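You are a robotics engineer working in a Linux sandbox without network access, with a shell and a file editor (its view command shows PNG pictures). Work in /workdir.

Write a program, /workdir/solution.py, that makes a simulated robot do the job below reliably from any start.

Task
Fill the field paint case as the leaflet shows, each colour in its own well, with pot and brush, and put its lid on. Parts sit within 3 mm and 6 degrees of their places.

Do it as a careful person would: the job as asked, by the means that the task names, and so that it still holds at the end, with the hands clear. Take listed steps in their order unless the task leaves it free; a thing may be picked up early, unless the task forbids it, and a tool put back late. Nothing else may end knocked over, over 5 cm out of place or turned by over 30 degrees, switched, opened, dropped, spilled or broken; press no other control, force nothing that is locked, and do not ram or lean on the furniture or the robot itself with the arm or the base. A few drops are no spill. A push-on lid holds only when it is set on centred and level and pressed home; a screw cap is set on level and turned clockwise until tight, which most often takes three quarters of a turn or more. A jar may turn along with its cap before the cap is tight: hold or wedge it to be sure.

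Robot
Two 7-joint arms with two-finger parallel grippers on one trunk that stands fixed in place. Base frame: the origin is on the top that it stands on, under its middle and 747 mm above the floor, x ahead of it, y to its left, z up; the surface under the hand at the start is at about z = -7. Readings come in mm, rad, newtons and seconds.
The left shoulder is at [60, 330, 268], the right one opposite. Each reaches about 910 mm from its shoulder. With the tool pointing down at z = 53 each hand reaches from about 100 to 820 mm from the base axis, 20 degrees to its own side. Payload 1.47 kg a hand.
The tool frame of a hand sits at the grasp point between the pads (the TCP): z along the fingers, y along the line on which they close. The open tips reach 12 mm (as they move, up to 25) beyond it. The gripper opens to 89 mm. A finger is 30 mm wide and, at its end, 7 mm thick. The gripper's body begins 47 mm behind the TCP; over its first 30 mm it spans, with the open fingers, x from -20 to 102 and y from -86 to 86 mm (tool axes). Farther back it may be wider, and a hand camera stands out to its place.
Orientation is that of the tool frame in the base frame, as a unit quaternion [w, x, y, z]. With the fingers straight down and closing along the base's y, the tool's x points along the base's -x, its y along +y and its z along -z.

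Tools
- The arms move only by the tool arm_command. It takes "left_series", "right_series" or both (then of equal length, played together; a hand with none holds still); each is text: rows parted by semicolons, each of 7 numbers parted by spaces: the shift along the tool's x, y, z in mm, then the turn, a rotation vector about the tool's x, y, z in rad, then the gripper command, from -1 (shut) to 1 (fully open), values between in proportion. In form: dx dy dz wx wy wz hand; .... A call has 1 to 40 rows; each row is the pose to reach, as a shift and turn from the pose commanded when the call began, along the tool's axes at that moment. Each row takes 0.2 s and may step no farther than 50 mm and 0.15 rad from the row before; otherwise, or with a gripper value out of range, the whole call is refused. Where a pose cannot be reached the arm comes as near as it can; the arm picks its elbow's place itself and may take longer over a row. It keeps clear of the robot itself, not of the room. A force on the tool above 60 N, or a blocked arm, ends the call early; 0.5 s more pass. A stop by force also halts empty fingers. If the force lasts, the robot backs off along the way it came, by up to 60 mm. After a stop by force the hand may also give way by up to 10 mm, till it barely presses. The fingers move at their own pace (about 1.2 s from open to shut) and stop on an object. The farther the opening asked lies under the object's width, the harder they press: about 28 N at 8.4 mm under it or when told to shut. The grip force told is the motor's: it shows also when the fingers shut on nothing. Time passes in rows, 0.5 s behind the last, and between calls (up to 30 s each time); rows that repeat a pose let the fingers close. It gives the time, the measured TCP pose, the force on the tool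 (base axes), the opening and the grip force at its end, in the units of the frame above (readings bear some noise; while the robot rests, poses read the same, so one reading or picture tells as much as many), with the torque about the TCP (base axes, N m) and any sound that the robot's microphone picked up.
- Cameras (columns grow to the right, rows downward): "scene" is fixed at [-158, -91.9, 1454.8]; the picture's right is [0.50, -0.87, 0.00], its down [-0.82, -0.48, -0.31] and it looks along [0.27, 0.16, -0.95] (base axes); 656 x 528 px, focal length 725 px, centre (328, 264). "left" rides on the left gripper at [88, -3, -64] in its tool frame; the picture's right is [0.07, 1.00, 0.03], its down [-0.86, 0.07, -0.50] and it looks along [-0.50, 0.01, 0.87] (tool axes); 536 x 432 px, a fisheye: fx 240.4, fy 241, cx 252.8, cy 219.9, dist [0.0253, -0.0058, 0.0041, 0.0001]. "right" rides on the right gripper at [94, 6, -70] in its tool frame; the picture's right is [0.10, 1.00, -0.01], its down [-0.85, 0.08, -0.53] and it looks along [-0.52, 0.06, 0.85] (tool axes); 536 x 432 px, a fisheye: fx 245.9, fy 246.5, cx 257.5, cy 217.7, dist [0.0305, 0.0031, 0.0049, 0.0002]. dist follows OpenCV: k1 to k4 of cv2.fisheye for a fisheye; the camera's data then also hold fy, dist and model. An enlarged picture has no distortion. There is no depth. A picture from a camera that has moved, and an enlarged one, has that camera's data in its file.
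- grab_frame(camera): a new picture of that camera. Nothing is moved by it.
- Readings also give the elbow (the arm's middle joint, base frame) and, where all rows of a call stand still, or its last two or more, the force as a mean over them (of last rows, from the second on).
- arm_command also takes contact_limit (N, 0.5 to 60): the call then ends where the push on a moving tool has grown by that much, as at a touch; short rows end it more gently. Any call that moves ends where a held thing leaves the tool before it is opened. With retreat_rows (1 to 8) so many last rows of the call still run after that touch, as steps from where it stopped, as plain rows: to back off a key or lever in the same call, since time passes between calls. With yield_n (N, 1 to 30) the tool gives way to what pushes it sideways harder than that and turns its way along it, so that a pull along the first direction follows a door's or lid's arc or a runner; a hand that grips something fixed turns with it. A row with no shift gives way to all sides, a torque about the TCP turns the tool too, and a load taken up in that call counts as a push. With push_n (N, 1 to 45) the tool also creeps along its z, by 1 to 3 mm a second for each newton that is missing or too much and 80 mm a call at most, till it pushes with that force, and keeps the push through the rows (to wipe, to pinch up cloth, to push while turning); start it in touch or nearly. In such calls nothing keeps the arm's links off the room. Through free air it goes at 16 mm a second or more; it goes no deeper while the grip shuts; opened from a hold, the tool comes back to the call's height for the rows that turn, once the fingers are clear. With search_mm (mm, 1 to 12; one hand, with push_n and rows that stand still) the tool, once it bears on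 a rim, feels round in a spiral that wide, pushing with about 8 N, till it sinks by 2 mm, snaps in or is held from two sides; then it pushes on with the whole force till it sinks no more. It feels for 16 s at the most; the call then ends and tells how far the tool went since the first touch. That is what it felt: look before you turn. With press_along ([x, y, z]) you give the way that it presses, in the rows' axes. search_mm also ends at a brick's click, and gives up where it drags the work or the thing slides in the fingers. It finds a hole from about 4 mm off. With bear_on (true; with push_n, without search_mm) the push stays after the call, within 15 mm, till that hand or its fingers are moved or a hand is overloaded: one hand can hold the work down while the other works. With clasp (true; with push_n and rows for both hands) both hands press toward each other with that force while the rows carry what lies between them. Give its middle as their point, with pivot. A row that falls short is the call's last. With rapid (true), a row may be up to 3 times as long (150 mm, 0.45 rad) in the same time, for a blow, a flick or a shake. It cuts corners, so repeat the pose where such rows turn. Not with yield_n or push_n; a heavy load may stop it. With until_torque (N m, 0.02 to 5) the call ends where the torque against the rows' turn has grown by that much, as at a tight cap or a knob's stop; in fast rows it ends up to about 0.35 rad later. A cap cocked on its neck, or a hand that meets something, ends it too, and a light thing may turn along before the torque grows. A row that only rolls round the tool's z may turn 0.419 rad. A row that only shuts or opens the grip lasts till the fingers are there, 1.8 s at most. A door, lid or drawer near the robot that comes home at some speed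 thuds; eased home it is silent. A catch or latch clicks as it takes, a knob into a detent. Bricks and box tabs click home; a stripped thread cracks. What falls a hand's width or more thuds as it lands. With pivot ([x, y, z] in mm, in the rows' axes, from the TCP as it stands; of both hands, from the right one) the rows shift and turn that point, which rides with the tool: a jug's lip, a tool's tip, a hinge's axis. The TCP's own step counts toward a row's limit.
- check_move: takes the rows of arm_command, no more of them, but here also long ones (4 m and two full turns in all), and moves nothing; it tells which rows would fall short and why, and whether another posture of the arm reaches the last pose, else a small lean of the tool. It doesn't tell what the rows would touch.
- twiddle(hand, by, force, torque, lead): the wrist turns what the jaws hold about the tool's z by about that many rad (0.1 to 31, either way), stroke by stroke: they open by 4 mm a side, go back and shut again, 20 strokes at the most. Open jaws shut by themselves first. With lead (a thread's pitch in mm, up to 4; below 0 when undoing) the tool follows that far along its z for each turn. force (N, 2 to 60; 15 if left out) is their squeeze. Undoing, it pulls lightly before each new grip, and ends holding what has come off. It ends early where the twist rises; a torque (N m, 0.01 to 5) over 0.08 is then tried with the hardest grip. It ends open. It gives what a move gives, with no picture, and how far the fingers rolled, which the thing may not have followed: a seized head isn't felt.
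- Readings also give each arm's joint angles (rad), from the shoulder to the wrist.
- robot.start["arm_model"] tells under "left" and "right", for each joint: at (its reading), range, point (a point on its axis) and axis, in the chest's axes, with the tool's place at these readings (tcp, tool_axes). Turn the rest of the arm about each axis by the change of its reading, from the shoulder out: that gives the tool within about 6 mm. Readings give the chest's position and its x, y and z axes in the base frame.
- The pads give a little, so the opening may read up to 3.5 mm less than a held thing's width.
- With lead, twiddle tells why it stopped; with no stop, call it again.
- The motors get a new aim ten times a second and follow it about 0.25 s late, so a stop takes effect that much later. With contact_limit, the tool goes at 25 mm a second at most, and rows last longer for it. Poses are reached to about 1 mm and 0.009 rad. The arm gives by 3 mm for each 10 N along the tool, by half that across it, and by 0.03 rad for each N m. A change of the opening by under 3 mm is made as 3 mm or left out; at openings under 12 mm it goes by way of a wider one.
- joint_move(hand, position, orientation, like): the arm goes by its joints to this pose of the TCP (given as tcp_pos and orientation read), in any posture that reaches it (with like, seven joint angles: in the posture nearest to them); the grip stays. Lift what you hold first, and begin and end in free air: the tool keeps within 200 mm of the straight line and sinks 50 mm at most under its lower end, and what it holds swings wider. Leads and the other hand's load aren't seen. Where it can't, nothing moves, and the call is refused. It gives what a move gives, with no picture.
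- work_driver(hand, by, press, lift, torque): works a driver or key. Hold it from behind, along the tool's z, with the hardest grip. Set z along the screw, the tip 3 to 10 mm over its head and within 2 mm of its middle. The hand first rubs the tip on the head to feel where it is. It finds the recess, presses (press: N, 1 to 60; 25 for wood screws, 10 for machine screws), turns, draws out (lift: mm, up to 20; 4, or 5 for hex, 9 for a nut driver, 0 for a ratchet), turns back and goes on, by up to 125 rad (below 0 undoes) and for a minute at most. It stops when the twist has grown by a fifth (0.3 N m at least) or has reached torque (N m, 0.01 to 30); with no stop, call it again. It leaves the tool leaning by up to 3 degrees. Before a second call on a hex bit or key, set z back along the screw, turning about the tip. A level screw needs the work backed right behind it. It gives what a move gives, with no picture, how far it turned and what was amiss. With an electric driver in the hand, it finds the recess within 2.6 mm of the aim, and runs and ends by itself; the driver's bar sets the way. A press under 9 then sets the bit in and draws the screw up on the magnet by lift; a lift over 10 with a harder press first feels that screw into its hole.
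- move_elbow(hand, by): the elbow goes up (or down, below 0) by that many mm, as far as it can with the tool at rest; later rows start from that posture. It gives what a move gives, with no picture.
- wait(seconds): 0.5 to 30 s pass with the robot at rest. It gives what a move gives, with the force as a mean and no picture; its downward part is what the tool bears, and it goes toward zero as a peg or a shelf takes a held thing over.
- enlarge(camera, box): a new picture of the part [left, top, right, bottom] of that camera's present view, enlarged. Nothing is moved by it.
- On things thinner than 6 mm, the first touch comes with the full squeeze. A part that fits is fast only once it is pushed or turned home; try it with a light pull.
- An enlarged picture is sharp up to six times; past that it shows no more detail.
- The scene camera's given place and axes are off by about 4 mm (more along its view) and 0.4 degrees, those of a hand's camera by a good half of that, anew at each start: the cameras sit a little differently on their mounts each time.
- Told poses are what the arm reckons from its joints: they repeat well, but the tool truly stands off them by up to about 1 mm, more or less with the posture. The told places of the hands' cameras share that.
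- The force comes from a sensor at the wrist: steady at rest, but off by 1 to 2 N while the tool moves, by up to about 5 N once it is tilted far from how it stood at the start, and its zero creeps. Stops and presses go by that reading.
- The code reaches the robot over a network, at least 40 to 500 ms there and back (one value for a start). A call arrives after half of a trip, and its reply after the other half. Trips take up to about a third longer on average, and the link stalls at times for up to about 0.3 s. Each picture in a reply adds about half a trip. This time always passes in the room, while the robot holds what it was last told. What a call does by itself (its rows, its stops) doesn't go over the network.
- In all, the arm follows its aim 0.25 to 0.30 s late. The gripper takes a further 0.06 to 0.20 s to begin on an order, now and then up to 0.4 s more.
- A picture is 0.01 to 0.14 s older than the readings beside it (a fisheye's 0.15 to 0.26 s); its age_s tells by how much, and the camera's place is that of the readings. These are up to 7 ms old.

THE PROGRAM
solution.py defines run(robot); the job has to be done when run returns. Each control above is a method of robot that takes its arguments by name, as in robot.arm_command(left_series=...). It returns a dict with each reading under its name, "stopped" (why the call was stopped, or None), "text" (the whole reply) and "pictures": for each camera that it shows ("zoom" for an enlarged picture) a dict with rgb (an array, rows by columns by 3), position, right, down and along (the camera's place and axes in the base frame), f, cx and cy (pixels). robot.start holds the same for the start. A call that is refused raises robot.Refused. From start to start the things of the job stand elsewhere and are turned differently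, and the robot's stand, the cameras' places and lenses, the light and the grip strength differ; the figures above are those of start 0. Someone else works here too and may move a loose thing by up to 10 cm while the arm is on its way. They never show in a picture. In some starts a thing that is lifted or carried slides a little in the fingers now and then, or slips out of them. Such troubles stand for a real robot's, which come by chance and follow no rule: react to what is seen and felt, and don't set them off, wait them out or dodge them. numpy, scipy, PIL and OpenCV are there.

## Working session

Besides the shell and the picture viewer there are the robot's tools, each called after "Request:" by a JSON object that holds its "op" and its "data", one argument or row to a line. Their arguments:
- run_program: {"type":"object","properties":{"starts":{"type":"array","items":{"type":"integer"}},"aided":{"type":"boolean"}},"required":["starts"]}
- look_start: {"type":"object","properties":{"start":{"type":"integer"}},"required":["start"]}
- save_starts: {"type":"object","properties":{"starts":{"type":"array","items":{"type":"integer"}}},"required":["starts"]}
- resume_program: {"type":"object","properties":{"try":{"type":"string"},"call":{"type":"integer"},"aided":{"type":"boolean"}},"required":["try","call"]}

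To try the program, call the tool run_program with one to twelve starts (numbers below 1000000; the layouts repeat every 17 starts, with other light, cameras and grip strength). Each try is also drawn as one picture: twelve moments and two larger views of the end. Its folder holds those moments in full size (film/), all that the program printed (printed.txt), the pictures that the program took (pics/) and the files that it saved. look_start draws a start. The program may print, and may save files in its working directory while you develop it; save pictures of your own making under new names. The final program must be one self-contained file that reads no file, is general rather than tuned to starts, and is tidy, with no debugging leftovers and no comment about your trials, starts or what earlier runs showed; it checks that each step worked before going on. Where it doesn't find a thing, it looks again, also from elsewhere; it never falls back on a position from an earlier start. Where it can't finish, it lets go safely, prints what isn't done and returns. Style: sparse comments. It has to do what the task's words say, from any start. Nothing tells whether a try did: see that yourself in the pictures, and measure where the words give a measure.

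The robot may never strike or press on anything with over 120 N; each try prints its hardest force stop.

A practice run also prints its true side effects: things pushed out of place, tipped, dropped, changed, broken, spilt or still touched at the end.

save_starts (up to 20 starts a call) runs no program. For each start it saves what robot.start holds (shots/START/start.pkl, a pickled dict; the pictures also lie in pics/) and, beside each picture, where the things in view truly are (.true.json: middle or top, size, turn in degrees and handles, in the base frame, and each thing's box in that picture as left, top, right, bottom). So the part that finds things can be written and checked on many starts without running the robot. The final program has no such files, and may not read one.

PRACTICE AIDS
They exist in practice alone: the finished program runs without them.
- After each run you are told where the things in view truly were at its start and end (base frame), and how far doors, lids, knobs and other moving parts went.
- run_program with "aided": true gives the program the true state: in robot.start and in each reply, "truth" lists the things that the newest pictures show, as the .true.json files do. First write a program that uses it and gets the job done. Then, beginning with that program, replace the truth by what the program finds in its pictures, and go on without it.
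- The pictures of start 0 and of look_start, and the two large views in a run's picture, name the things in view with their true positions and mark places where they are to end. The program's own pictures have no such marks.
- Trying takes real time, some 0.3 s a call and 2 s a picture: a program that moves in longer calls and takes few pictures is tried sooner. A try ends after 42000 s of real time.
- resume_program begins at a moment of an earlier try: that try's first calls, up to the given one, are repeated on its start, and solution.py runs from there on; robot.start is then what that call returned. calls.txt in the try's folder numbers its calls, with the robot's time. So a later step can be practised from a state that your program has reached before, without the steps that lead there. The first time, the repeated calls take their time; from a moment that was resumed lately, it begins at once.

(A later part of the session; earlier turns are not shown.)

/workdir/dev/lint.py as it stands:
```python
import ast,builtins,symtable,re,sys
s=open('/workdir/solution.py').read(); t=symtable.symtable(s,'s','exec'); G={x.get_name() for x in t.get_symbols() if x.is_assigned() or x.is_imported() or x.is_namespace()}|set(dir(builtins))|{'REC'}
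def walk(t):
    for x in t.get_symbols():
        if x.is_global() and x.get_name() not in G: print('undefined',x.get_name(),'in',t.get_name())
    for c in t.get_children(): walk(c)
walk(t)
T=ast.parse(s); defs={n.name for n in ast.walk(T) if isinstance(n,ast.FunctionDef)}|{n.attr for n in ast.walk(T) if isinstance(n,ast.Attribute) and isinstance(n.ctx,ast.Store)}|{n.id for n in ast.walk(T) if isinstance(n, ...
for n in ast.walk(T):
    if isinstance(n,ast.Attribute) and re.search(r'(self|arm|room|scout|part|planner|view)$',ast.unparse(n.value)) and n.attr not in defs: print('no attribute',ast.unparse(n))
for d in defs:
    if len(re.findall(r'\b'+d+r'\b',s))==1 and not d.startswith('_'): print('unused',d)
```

```bash
cd /workdir && wc -l src/*.py dev/*.py && cat dev/build.sh
```

```text
   171 src/a_core.py
   181 src/b_view.py
   171 src/c_arm.py
    97 src/d_shapes.py
   185 src/e_find.py
   201 src/f_parts.py
   244 src/g_room.py
   272 src/h_scout.py
   307 src/i_job.py
    59 dev/base.py
     9 dev/ed.py
    61 dev/exp1.py
    72 dev/exp2.py
    46 dev/exp3.py
    10 dev/exp4.py
    14 dev/exp5.py
     8 dev/exp6.py
    91 dev/geo.py
    52 dev/geo2.py
    34 dev/geo3.py
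     9 dev/l.py
    51 dev/lib.py
    12 dev/lint.py
    12 dev/mont.py
    44 dev/plan_test.py
    26 dev/rect.py
    10 dev/sum.py
    16 dev/sv.py
    38 dev/tail.py
     7 dev/tr.py
  2510 total
cd /workdir; cat src/*.py "$@" dev/tail.py > solution.py; python3 -m py_compile solution.py
python3 dev/lint.py
```

```bash
cd /workdir && cat src/a_core.py src/b_view.py src/c_arm.py
```

```text
"""Fill the field paint case as its leaflet shows and put the lid on.

Lengths are in mm. Shapes are nominal; their common scale is measured on the case.
"""
import itertools
from collections import namedtuple
from contextlib import suppress
from functools import cached_property

import cv2
import numpy as np
from scipy.optimize import least_squares, linear_sum_assignment
from scipy.spatial.transform import Rotation

X, Y, Z = np.eye(3)
FINGERS_DOWN = np.diag([-1.0, 1.0, -1.0])
FULL_GAP = 88.8


class Trouble(Exception):
    """A step did not work, and may be tried again."""


class GiveUp(Exception):
    """The job cannot be finished."""


# ---------------------------------------------------------------- geometry

def turn(vector):
    return cv2.Rodrigues(np.asarray(vector, float))[0]


def about(axis, degrees):
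    return turn(axis * np.radians(degrees))


def turn_vector(matrix):
    return Rotation.from_matrix(matrix).as_rotvec()


def norm(vectors):
    return np.linalg.norm(vectors, axis=-1)


def unit(vectors):
    return vectors / np.maximum(norm(vectors), 1e-9)[..., None]


def wrap(degrees):
    return (degrees + 180) % 360 - 180


def bearing(vector):
    return np.degrees(np.arctan2(vector[1], vector[0]))


def grid(*values):
    return np.array(list(itertools.product(*values)), float)


def corners(low, high):
    return grid(*zip(low, high))


class Pose:
    def __init__(self, p=(0, 0, 0), R=np.eye(3)):
        self.p, self.R = np.array(p, float), R

    def __call__(self, points):
        return np.asarray(points, float) @ self.R.T + self.p

    def __matmul__(self, other):
        return Pose(self(other.p), self.R @ other.R)

    def __add__(self, shift):
        return Pose(self.p + shift, self.R)

    @property
    def inv(self):
        return Pose(-self.p @ self.R, self.R.T)

    @property
    def yaw(self):
        return bearing(self.R[:, 1]) - 90

    @property
    def tilt(self):
        return np.degrees(np.arccos(np.clip(self.R[2, 2], -1, 1)))

    def levelled(self):
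        return Pose(self.p, about(Z, self.yaw))

    def spun(self, degrees):
        return Pose(self.p, self.R @ about(Z, degrees))

    def backed(self, length):
        return self + -length * self.R[:, 2]

    def at_height(self, z):
        return Pose([*self.p[:2], z], self.R)

    def apart(self, other):
        """Distance in mm and angle in degrees."""
        return norm(other.p - self.p), np.degrees(norm(turn_vector(self.R.T @ other.R)))

    def near(self, other, mm, degrees):
        length, angle = self.apart(other)
        return length <= mm and angle <= degrees

    def toward(self, other, part):
        return Pose(self.p + part * (other.p - self.p), self.R @ turn(part * turn_vector(self.R.T @ other.R)))


def steps(start, goals, mm=40.0, degrees=8.0):
    path = []
    for goal in goals:
        length, angle = start.apart(goal)
        count = max(1, int(np.ceil(max(length / mm, angle / degrees))))
        path += [start.toward(goal, (k + 1) / count) for k in range(count)]
        start = goal
    return path


def tip_reach(gap):
    """How far the finger tips stand beyond the TCP; they swing on 55 mm links."""
    return np.sqrt(55.0 ** 2 - (35.5 - (FULL_GAP - gap) / 2) ** 2) - 30.0


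def finger_boxes(gap, spread=0.0):
    """The room that the fingers take at this gap, and while each opens by spread."""
    tip, half = tip_reach(gap), gap / 2
    boxes = []
    for side in (-1, 1):
        for width, thick, back, front in ((15, 7, 18, 0), (15, 11, 38, 18), (16, 20, 52, 38), (17, 34, 75, 52)):
            inner, outer = sorted((side * half, side * (half + thick + spread)))
            boxes.append(([-width, inner, tip - back], [width, outer, tip - front]))
    return boxes


PALM_BOX = ([-24, -58, -80], [24, 58, -45])
HAND_BOXES = [PALM_BOX, ([-42, -62, -150], [42, 62, -78]), ([-48, -48, -290], [48, 48, -150]),
              ([70, -30, -108], [126, 30, -52]), ([30, -14, -138], [84, 14, -76])]


def blocks(boxes, pose=Pose()):
    """Boxes (low, high) of that frame, each as its middle, half size and three axes."""
    low, high = np.array(boxes, float).transpose(1, 0, 2)
    axes = np.tile(pose.R.T, (len(low), 1, 1))
    return np.concatenate([pose((low + high) / 2)[:, None], (high - low)[:, None] / 2, axes], 1)


def round_boxes(radius, low, high):
    return [([-a * radius, -b * radius, low], [a * radius, b * radius, high])
            for a, b in ((1, 0.45), (0.8, 0.8), (0.45, 1))]


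def clearance(first, second, most=20.0):
    """A lower bound on the distance between two sets of blocks; below 0 where they overlap."""
    def gaps(a, b, axes):
        extent = sum((abs(axes @ block[:, 2:].transpose(0, 2, 1)) * block[:, 1:2]).sum(2) for block in (a, b))
        return (abs((axes * (a[:, :1] - b[:, :1])).sum(2)) - extent).max(1)

    a, b = np.repeat(first, len(second), 0), np.tile(second, (len(first), 1, 1))
    by_faces = gaps(a, b, np.concatenate([a[:, 2:], b[:, 2:]], 1))
    close = by_faces < most
    a, b = a[close], b[close]
    by_edges = gaps(a, b, unit(np.cross(a[:, 2:, None], b[:, None, 2:]).reshape(-1, 9, 3) + 1e-6))
    return np.maximum(by_faces[close], by_edges).min(initial=most)


# ---------------------------------------------------------------- pictures and outlines

class View:
    """An enlarged (pinhole) picture with the camera's and the tool's pose."""

    def __init__(self, picture, camera, tool):
        self.rgb = cv2.GaussianBlur(np.asarray(picture["rgb"], np.float32), (0, 0), 0.7)
        self.camera, self.tool, self.f = camera, tool, picture["f"]
        self.centre = np.array([picture["cx"], picture["cy"]]) - 0.5
        self.hidden = np.zeros(self.rgb.shape[:2], np.uint8)

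    @cached_property
    def white(self):
        return self.rgb.min(2)

    @cached_property
    def bright(self):
        return 100 * np.log(self.rgb[..., :2].mean(2) + 20)

    @cached_property
    def blue(self):
        return self.rgb[..., 2] - 0.92 * self.rgb[..., 0]

    @cached_property
    def red(self):
        return self.rgb[..., 0] - 1.3 * self.rgb[..., 1]

    @cached_property
    def warm(self):
        return 200 * (self.rgb[..., 0] - self.rgb[..., 2]) / (self.rgb[..., 0] + self.rgb[..., 2] + 20)

    def project(self, points, camera=None):
        local = (camera or self.camera).inv(points)
        return local[..., :2] / np.maximum(local[..., 2:], 1.0) * self.f + self.centre

    def rays(self, pixels):
        flat = (np.asarray(pixels, float) - self.centre) / self.f
        return np.concatenate([flat, np.ones_like(flat[..., :1])], -1) @ self.camera.R.T

    def on_level(self, pixels, z):
        rays = self.rays(pixels)
        return self.camera.p + rays * (z - self.camera.p[2]) / np.minimum(rays[..., 2:], -0.05)

    def density(self, points):
        """Pixels per mm at these points."""
        return self.f / np.maximum(self.camera.inv(points)[..., 2], 20.0)

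    def hide(self, points, margin=2.0):
        hull = cv2.convexHull(np.clip(self.project(points), -4000, 4000).astype(np.int32))
        cv2.fillConvexPoly(self.hidden, hull, 1)
        cv2.polylines(self.hidden, [hull], True, 1, max(1, int(2 * margin * self.density(points.mean(0)))))

    def hide_boxes(self, boxes, pose, margin=2.0):
        for box in boxes:
            self.hide(pose(corners(*box)), margin)

    def shows(self, pixels):
        at = np.round(pixels).astype(int)
        inside = np.clip(at, 0, np.array(self.hidden.shape[::-1]) - 1)
        return (at == inside).all(-1) & (self.hidden[inside[..., 1], inside[..., 0]] == 0)

    def colours(self, points):
        pixels = self.project(points)
        return sample(self.rgb, pixels[None])[0][self.shows(pixels)]


def sample(image, pixels):
    pixels = pixels.astype(np.float32)
    return cv2.remap(image, pixels[..., 0], pixels[..., 1], cv2.INTER_LINEAR, borderMode=cv2.BORDER_REPLICATE)


def rectangle(size, centre=(0, 0), step=3.0, trim=1.5):
    """Points along a level rectangle, each with its outward normal."""
    half = np.array([*size, 0]) / 2
    for out in (X, Y, -X, -Y):
        along = np.cross(Z, out)
        length = abs(half @ along) - trim
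        for t in np.linspace(-length, length, max(2, int(2 * length / step) + 1)):
            yield np.array([*centre, 0]) + out * half + t * along, out


def circle(radius, centre=(0, 0), count=36):
    for k in range(count):
        out = about(Z, 360 * k / count) @ X
        yield np.array([*centre, 0]) + radius * out, out


FREE = (30, 30, 30, 40, 40, 40)
LEVEL = (30, 30, 30, 0.01, 0.01, 40)
RESTING = (30, 30, 0.01, 0.01, 0.01, 40)


class Outline:
    """The edges of a thing, as steps in one feature of the picture."""

    def __init__(self, feature, scale, contrast=5.0, signed=True):
        self.feature, self.scale, self.contrast, self.signed = feature, scale, contrast, signed
        self.rows = []

    def add(self, point, along, rise, *faces):
        """The feature grows toward rise; each face (normal, least cosine) has to look at the camera."""
        faces = [*faces, (Z, -2), (Z, -2)][:2]
        self.rows.append(np.hstack([point * self.scale, along, rise, *faces[0], *faces[1]]))

    def level_edge(self, point, out, z, rise, *faces):
        self.add(point + z * Z, np.cross(Z, out), rise, *faces)

    def wall(self, ring, facing, rise, z_seen, z_unseen):
        """An upright wall bounds the feature at one height if it is seen, else at another."""
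        for point, out in ring:
            self.level_edge(point, out, z_seen, rise * out, (facing * out, 0))
            self.level_edge(point, out, z_unseen, rise * out, (-facing * out, 0))

    @cached_property
    def table(self):
        return np.array(self.rows)

    def visible(self, eye):
        rows = self.table
        look = unit(eye - rows[:, :3])
        rows = rows[((look * rows[:, 9:12]).sum(1) > rows[:, 12]) & ((look * rows[:, 13:16]).sum(1) > rows[:, 16])]
        return rows[:, :3], rows[:, 3:6], rows[:, 6:9]

    def match(self, view, pose, reach):
        """Model points, the edge pixels found for them, the edges' normals, and how many were sought."""
        points, along, rise = self.visible(pose.inv(view.camera.p))
        pixels = view.project(pose(points))
        shown = view.shows(pixels)
        points, along, rise, pixels = points[shown], along[shown], rise[shown], pixels[shown]
        if not len(points):
            return points, pixels, pixels, 0
        normals = unit(view.project(pose(points + 0.1 * along)) - pixels)[:, ::-1] * [-1, 1]
        normals *= np.sign(((view.project(pose(points + 0.1 * rise)) - pixels) * normals).sum(1))[:, None]
        span = np.clip(reach * view.density(pose(points)), 1.6, 60)[:, None]
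        offsets = np.arange(-np.ceil(span.max()) - 2, np.ceil(span.max()) + 2.1, 0.5)
        lines = pixels[:, None] + offsets[:, None] * normals[:, None]
        beside = 1.5 * normals[:, None, ::-1] * [-1, 1]
        values = sum(sample(getattr(view, self.feature), lines + k * beside) for k in (-1, 0, 1)) / 3
        slope = values[:, 4:] - values[:, :-4]
        slope = slope if self.signed else abs(slope)
        before, here, after, offsets = slope[:, :-2], slope[:, 1:-1], slope[:, 2:], offsets[3:-3]
        peak = (here >= before) & (here > after) & (here > self.contrast) & (abs(offsets) <= span)
        worth = here * (peak & view.shows(lines[:, 3:-3])) * (1 - 0.5 * (offsets / span) ** 2)
        best = np.arange(len(points)), worth.argmax(1)
        bend = np.minimum(before[best] - 2 * here[best] + after[best], -1e-6)
        shift = offsets[best[1]] + 0.25 * (before[best] - after[best]) / bend
        found = worth[best] > 0
        return points[found], (pixels + shift[:, None] * normals)[found], normals[found], len(points)

    def fit(self, views, guess, reaches, give=FREE, fewest=20):
        """The pose that lays the edges on the pictures, and the share of them that is borne out.

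        give tells how freely the pose may leave the guess: mm along, degrees about the base axes.
        """
        pose = guess
        stiffness = np.diag(1 / np.r_[give[:3], np.radians(give[3:])] ** 2)
        for reach in reaches:
            matches = [(view, *self.match(view, pose, reach)) for view in views]
            if sum(len(match[1]) for match in matches) < fewest:
                return guess, 0.0
            for _ in range(4):
                misses, slopes, pixel = map(np.concatenate, zip(*(edge_misses(pose, *m[:4]) for m in matches)))
                weights = 1 / (1 + (misses / np.maximum(reach / 4, 0.4 * pixel)) ** 2)
                drift = np.r_[pose.p - guess.p, cv2.Rodrigues(pose.R @ guess.R.T)[0].ravel()]
                change = -np.linalg.solve((slopes.T * weights) @ slopes + stiffness,
                                          slopes.T @ (weights * misses) + stiffness @ drift)
                pose = Pose(pose.p + change[:3], turn(change[3:]) @ pose.R)
        close = (abs(misses) < 0.4 * reaches[-1] + 0.5 * pixel).sum()
        return pose, close / (sum(match[4] for match in matches) + fewest)


def edge_misses(pose, view, points, pixels, normals):
    """Misses across the edges in mm, their slopes by shift and turn, and the size of a pixel."""
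    world = pose(points)
    projected = view.project(world)
    pixel = 1 / view.density(world)
    depthward = -((projected - view.centre) * normals).sum(1) / view.f
    push = np.c_[normals, depthward] @ view.camera.R.T
    return ((projected - pixels) * normals).sum(1) * pixel, np.c_[push, np.cross(world - pose.p, push)], pixel


# ---------------------------------------------------------------- the arms

def camera_pose(picture):
    axes = np.array([picture["right"], picture["down"], picture["along"]], float).T
    return Pose(picture["position"], Rotation.from_matrix(axes).as_matrix())


class Arm:
    def __init__(self, robot, name):
        self.robot, self.name = robot, name
        model, chest = robot.start["arm_model"][name], np.array(robot.start["chest position"])
        self.rest, self.limits = np.array(model["at"]), np.array(model["range"])
        self.pivots, self.axes = np.array(model["point"]) + chest, unit(np.array(model["axis"]))
        self.shoulder, self.sense = self.pivots[0], np.sign(self.axes[0, 2])
        self.read(robot.start)
        self.rest_pose = self.aim = self.pose
        self.opening, self.parked = FULL_GAP, False
        self.part = self.held = self.width = None
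        self.lens = robot.start["pictures"][name]
        self.told_mount = self.mount = self.pose.inv @ camera_pose(self.lens)

    def read(self, reply):
        w, *xyz = reply[self.name + "_orientation"]
        self.pose = Pose(reply[self.name + "_tcp_pos"], Rotation.from_quat([*xyz, w]).as_matrix())
        self.joints = np.array(reply[self.name + "_joint angles"])
        self.force = np.array(reply[self.name + "_force"])
        self.gap = reply[self.name + "_finger_gap"]

    def forward(self, joints):
        """Tool pose, joint pivots and joint axes at these angles."""
        frame, pivots, axes = Pose(), [], []
        for pivot, axis, angle in zip(self.pivots, self.axes, joints - self.rest):
            pivots.append(frame(pivot))
            axes.append(frame.R @ axis)
            R = turn(axis * angle)
            frame = frame @ Pose(pivot - R @ pivot, R)
        return frame @ self.rest_pose, np.array(pivots), np.array(axes)

    def outward(self, point):
        """The tool's yaw that keeps the wrist mid-range, with the camera away from the shoulder."""
        return bearing(point - self.shoulder) + 180

    def solve(self, goal, margin=0.03):
        """Joint angles for this tool pose with the elbow up, or None."""
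        heading = bearing(goal.backed(250).p - self.shoulder)
        roll = wrap(heading + 180 - goal.yaw)
        joints = np.array([self.sense * np.radians(heading), 0, 0, 2.3, 0, 0.85, self.sense * np.radians(roll)])
        moving = [0, 1, 3, 4, 5, 6]
        for _ in range(25):
            pose, pivots, axes = self.forward(joints)
            miss = np.r_[(goal.p - pose.p) / 300, turn_vector(goal.R @ pose.R.T)]
            if norm(miss) < 1e-3:
                joints[6] = np.radians(wrap(np.degrees(joints[6])))
                inside = (joints > self.limits[:, 0] + margin) & (joints < self.limits[:, 1] - margin)
                return joints if inside.all() and abs(joints[6]) < 2.85 and joints[3] > 0.5 else None
            slopes = np.c_[np.cross(axes, pose.p - pivots) / 300, axes][moving].T
            change = np.linalg.solve(slopes.T @ slopes + 1e-3 * np.eye(6), slopes.T @ miss)
            joints[moving] += change / max(1.0, abs(change).max() / 0.5)
        return None

    def series(self, path):
        grip = np.clip(2 * self.opening / FULL_GAP - 1, -1, 1)
        rows = [self.aim.inv @ pose for pose in path]
        text = ";".join(" ".join(f"{v:.5f}" for v in (*row.p, *turn_vector(row.R), grip)) for row in rows)
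        return {self.name + "_series": text}

    def play(self, path, **options):
        """Run these rows; tells whether a contact limit ended them."""
        for first in range(0, len(path), 40):
            rows = path[first:first + 40]
            reply = self.robot.arm_command(**self.series(rows), **options)
            self.read(reply)
            stopped = reply["stopped"]
            if stopped and "row's line" in stopped:
                line = [self.aim] + steps(self.aim, rows, 0.2, 1.0)
                self.aim = min(line, key=lambda pose: norm(pose.p - self.pose.p))
                return True
            if stopped or not self.pose.near(rows[-1], 4 + 0.4 * norm(self.force), 4):
                self.aim = self.pose
                raise Trouble(stopped or f"the {self.name} hand fell short")
            self.aim = rows[-1]
        return False

    def move(self, *goals, mm=30.0, degrees=8.0, **options):
        return self.play(steps(self.aim, goals, mm, degrees), **options)

    def approach(self, goal):
        if self.move(goal, mm=5.0, contact_limit=7):
            raise Trouble(f"the {self.name} hand met something")

    def pause(self):
        self.play([self.aim])

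    def grip(self, opening):
        self.opening = float(np.clip(opening, 0, FULL_GAP))
        self.pause()

    def body(self, pose):
        """The blocks of the hand and its load."""
        hand = blocks(finger_boxes(self.gap) + HAND_BOXES, pose)
        return np.concatenate([hand, blocks(self.part.boxes, pose @ self.held)]) if self.part else hand

    def can_follow(self, path):
        """Whether the arm gets along these poses, clear of the robot itself."""
        path = path[::-1][::int(np.ceil(len(path) / 40))][::-1]
        try:
            return "fall short" not in self.robot.check_move(**self.series(path))["text"]
        except self.robot.Refused:
            return False

    def may_stand(self, pose):
        """Whether any posture brings the tool there, clear of the robot itself."""
        return "no clear posture" not in self.robot.check_move(**self.series([pose]))["text"]

    def swing(self, goal, joints):
        """Go by the joints, through free air; tells whether the robot took the order."""
        x, y, z, w = Rotation.from_matrix(goal.R).as_quat().tolist()
        try:
            reply = self.robot.joint_move(hand=self.name, position=goal.p.tolist(),
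                                          orientation=[w, x, y, z], like=joints.tolist())
        except self.robot.Refused:
            return False
        self.read(reply)
        self.aim = goal
        if reply["stopped"] or not self.pose.near(goal, 5, 3):
            self.aim = self.pose
            raise Trouble(reply["stopped"] or f"the {self.name} hand fell short")
        return True

    def station(self, heading, radius, z):
        """A tool pose about the shoulder; the heading counts toward the other arm."""
        place = self.shoulder * [1, 1, 0] + radius * about(Z, self.sense * heading) @ X + z * Z
        return Pose(place, about(Z, self.outward(place)) @ FINGERS_DOWN)

    def front_heading(self, pose):
        """The heading over the open table that is nearest to that of the pose."""
        return np.clip(self.sense * bearing(pose.p - self.shoulder), -60, 45)

    def viewpoint(self, target, distance, yaw, pitch, slant=18.0):
        """The tool pose whose camera has the target at this distance, slant degrees off the tool's axis."""
        R = about(Z, yaw) @ FINGERS_DOWN @ about(Y, pitch)
        return Pose(target - R @ (self.mount.p + distance * about(Y, -slant) @ Z), R)

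    def fisheye(self, flat):
        radius = np.maximum(norm(flat), 1e-9)[:, None]
        angle = np.arctan(radius)
        bent = angle * (1 + sum(k * angle ** (2 * n + 2) for n, k in enumerate(self.lens["dist"])))
        return flat * bent / radius * [self.lens["f"], self.lens["fy"]] + [self.lens["cx"], self.lens["cy"]]

    def look(self, points, masked=True):
        """An enlarged picture that takes in these points, as far as the camera sees them."""
        local = (self.pose @ self.mount).inv(points)
        flat = np.clip(local[:, :2] / np.maximum(local[:, 2:], 1.0), [-1.3, -1.1], [1.3, 0.9])
        middle = (flat.min(0) + flat.max(0)) / 2
        half = np.maximum(np.ptp(flat, axis=0) / 2, 0.2)
        return self.picture(middle - half, middle + half, masked)

    def picture(self, low, high, masked=True):
        a, b, c, d = self.fisheye(corners(low, high))
        rows, columns = self.lens["rgb"].shape[:2]
        box = max(a[0], b[0], 0), max(a[1], c[1], 0), min(c[0], d[0], columns), min(b[1], d[1], rows)
        picture = self.robot.enlarge(camera=self.name, box=[int(round(v)) for v in box])["pictures"]["zoom"]
        tool = camera_pose(picture) @ self.told_mount.inv
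        view = View(picture, tool @ self.mount, tool)
        if masked:
            view.hide_boxes(finger_boxes(self.gap) + [PALM_BOX], tool)
        if masked and self.part:
            view.hide_boxes([(self.part.low, self.part.high)], tool @ self.held)
        return view
```

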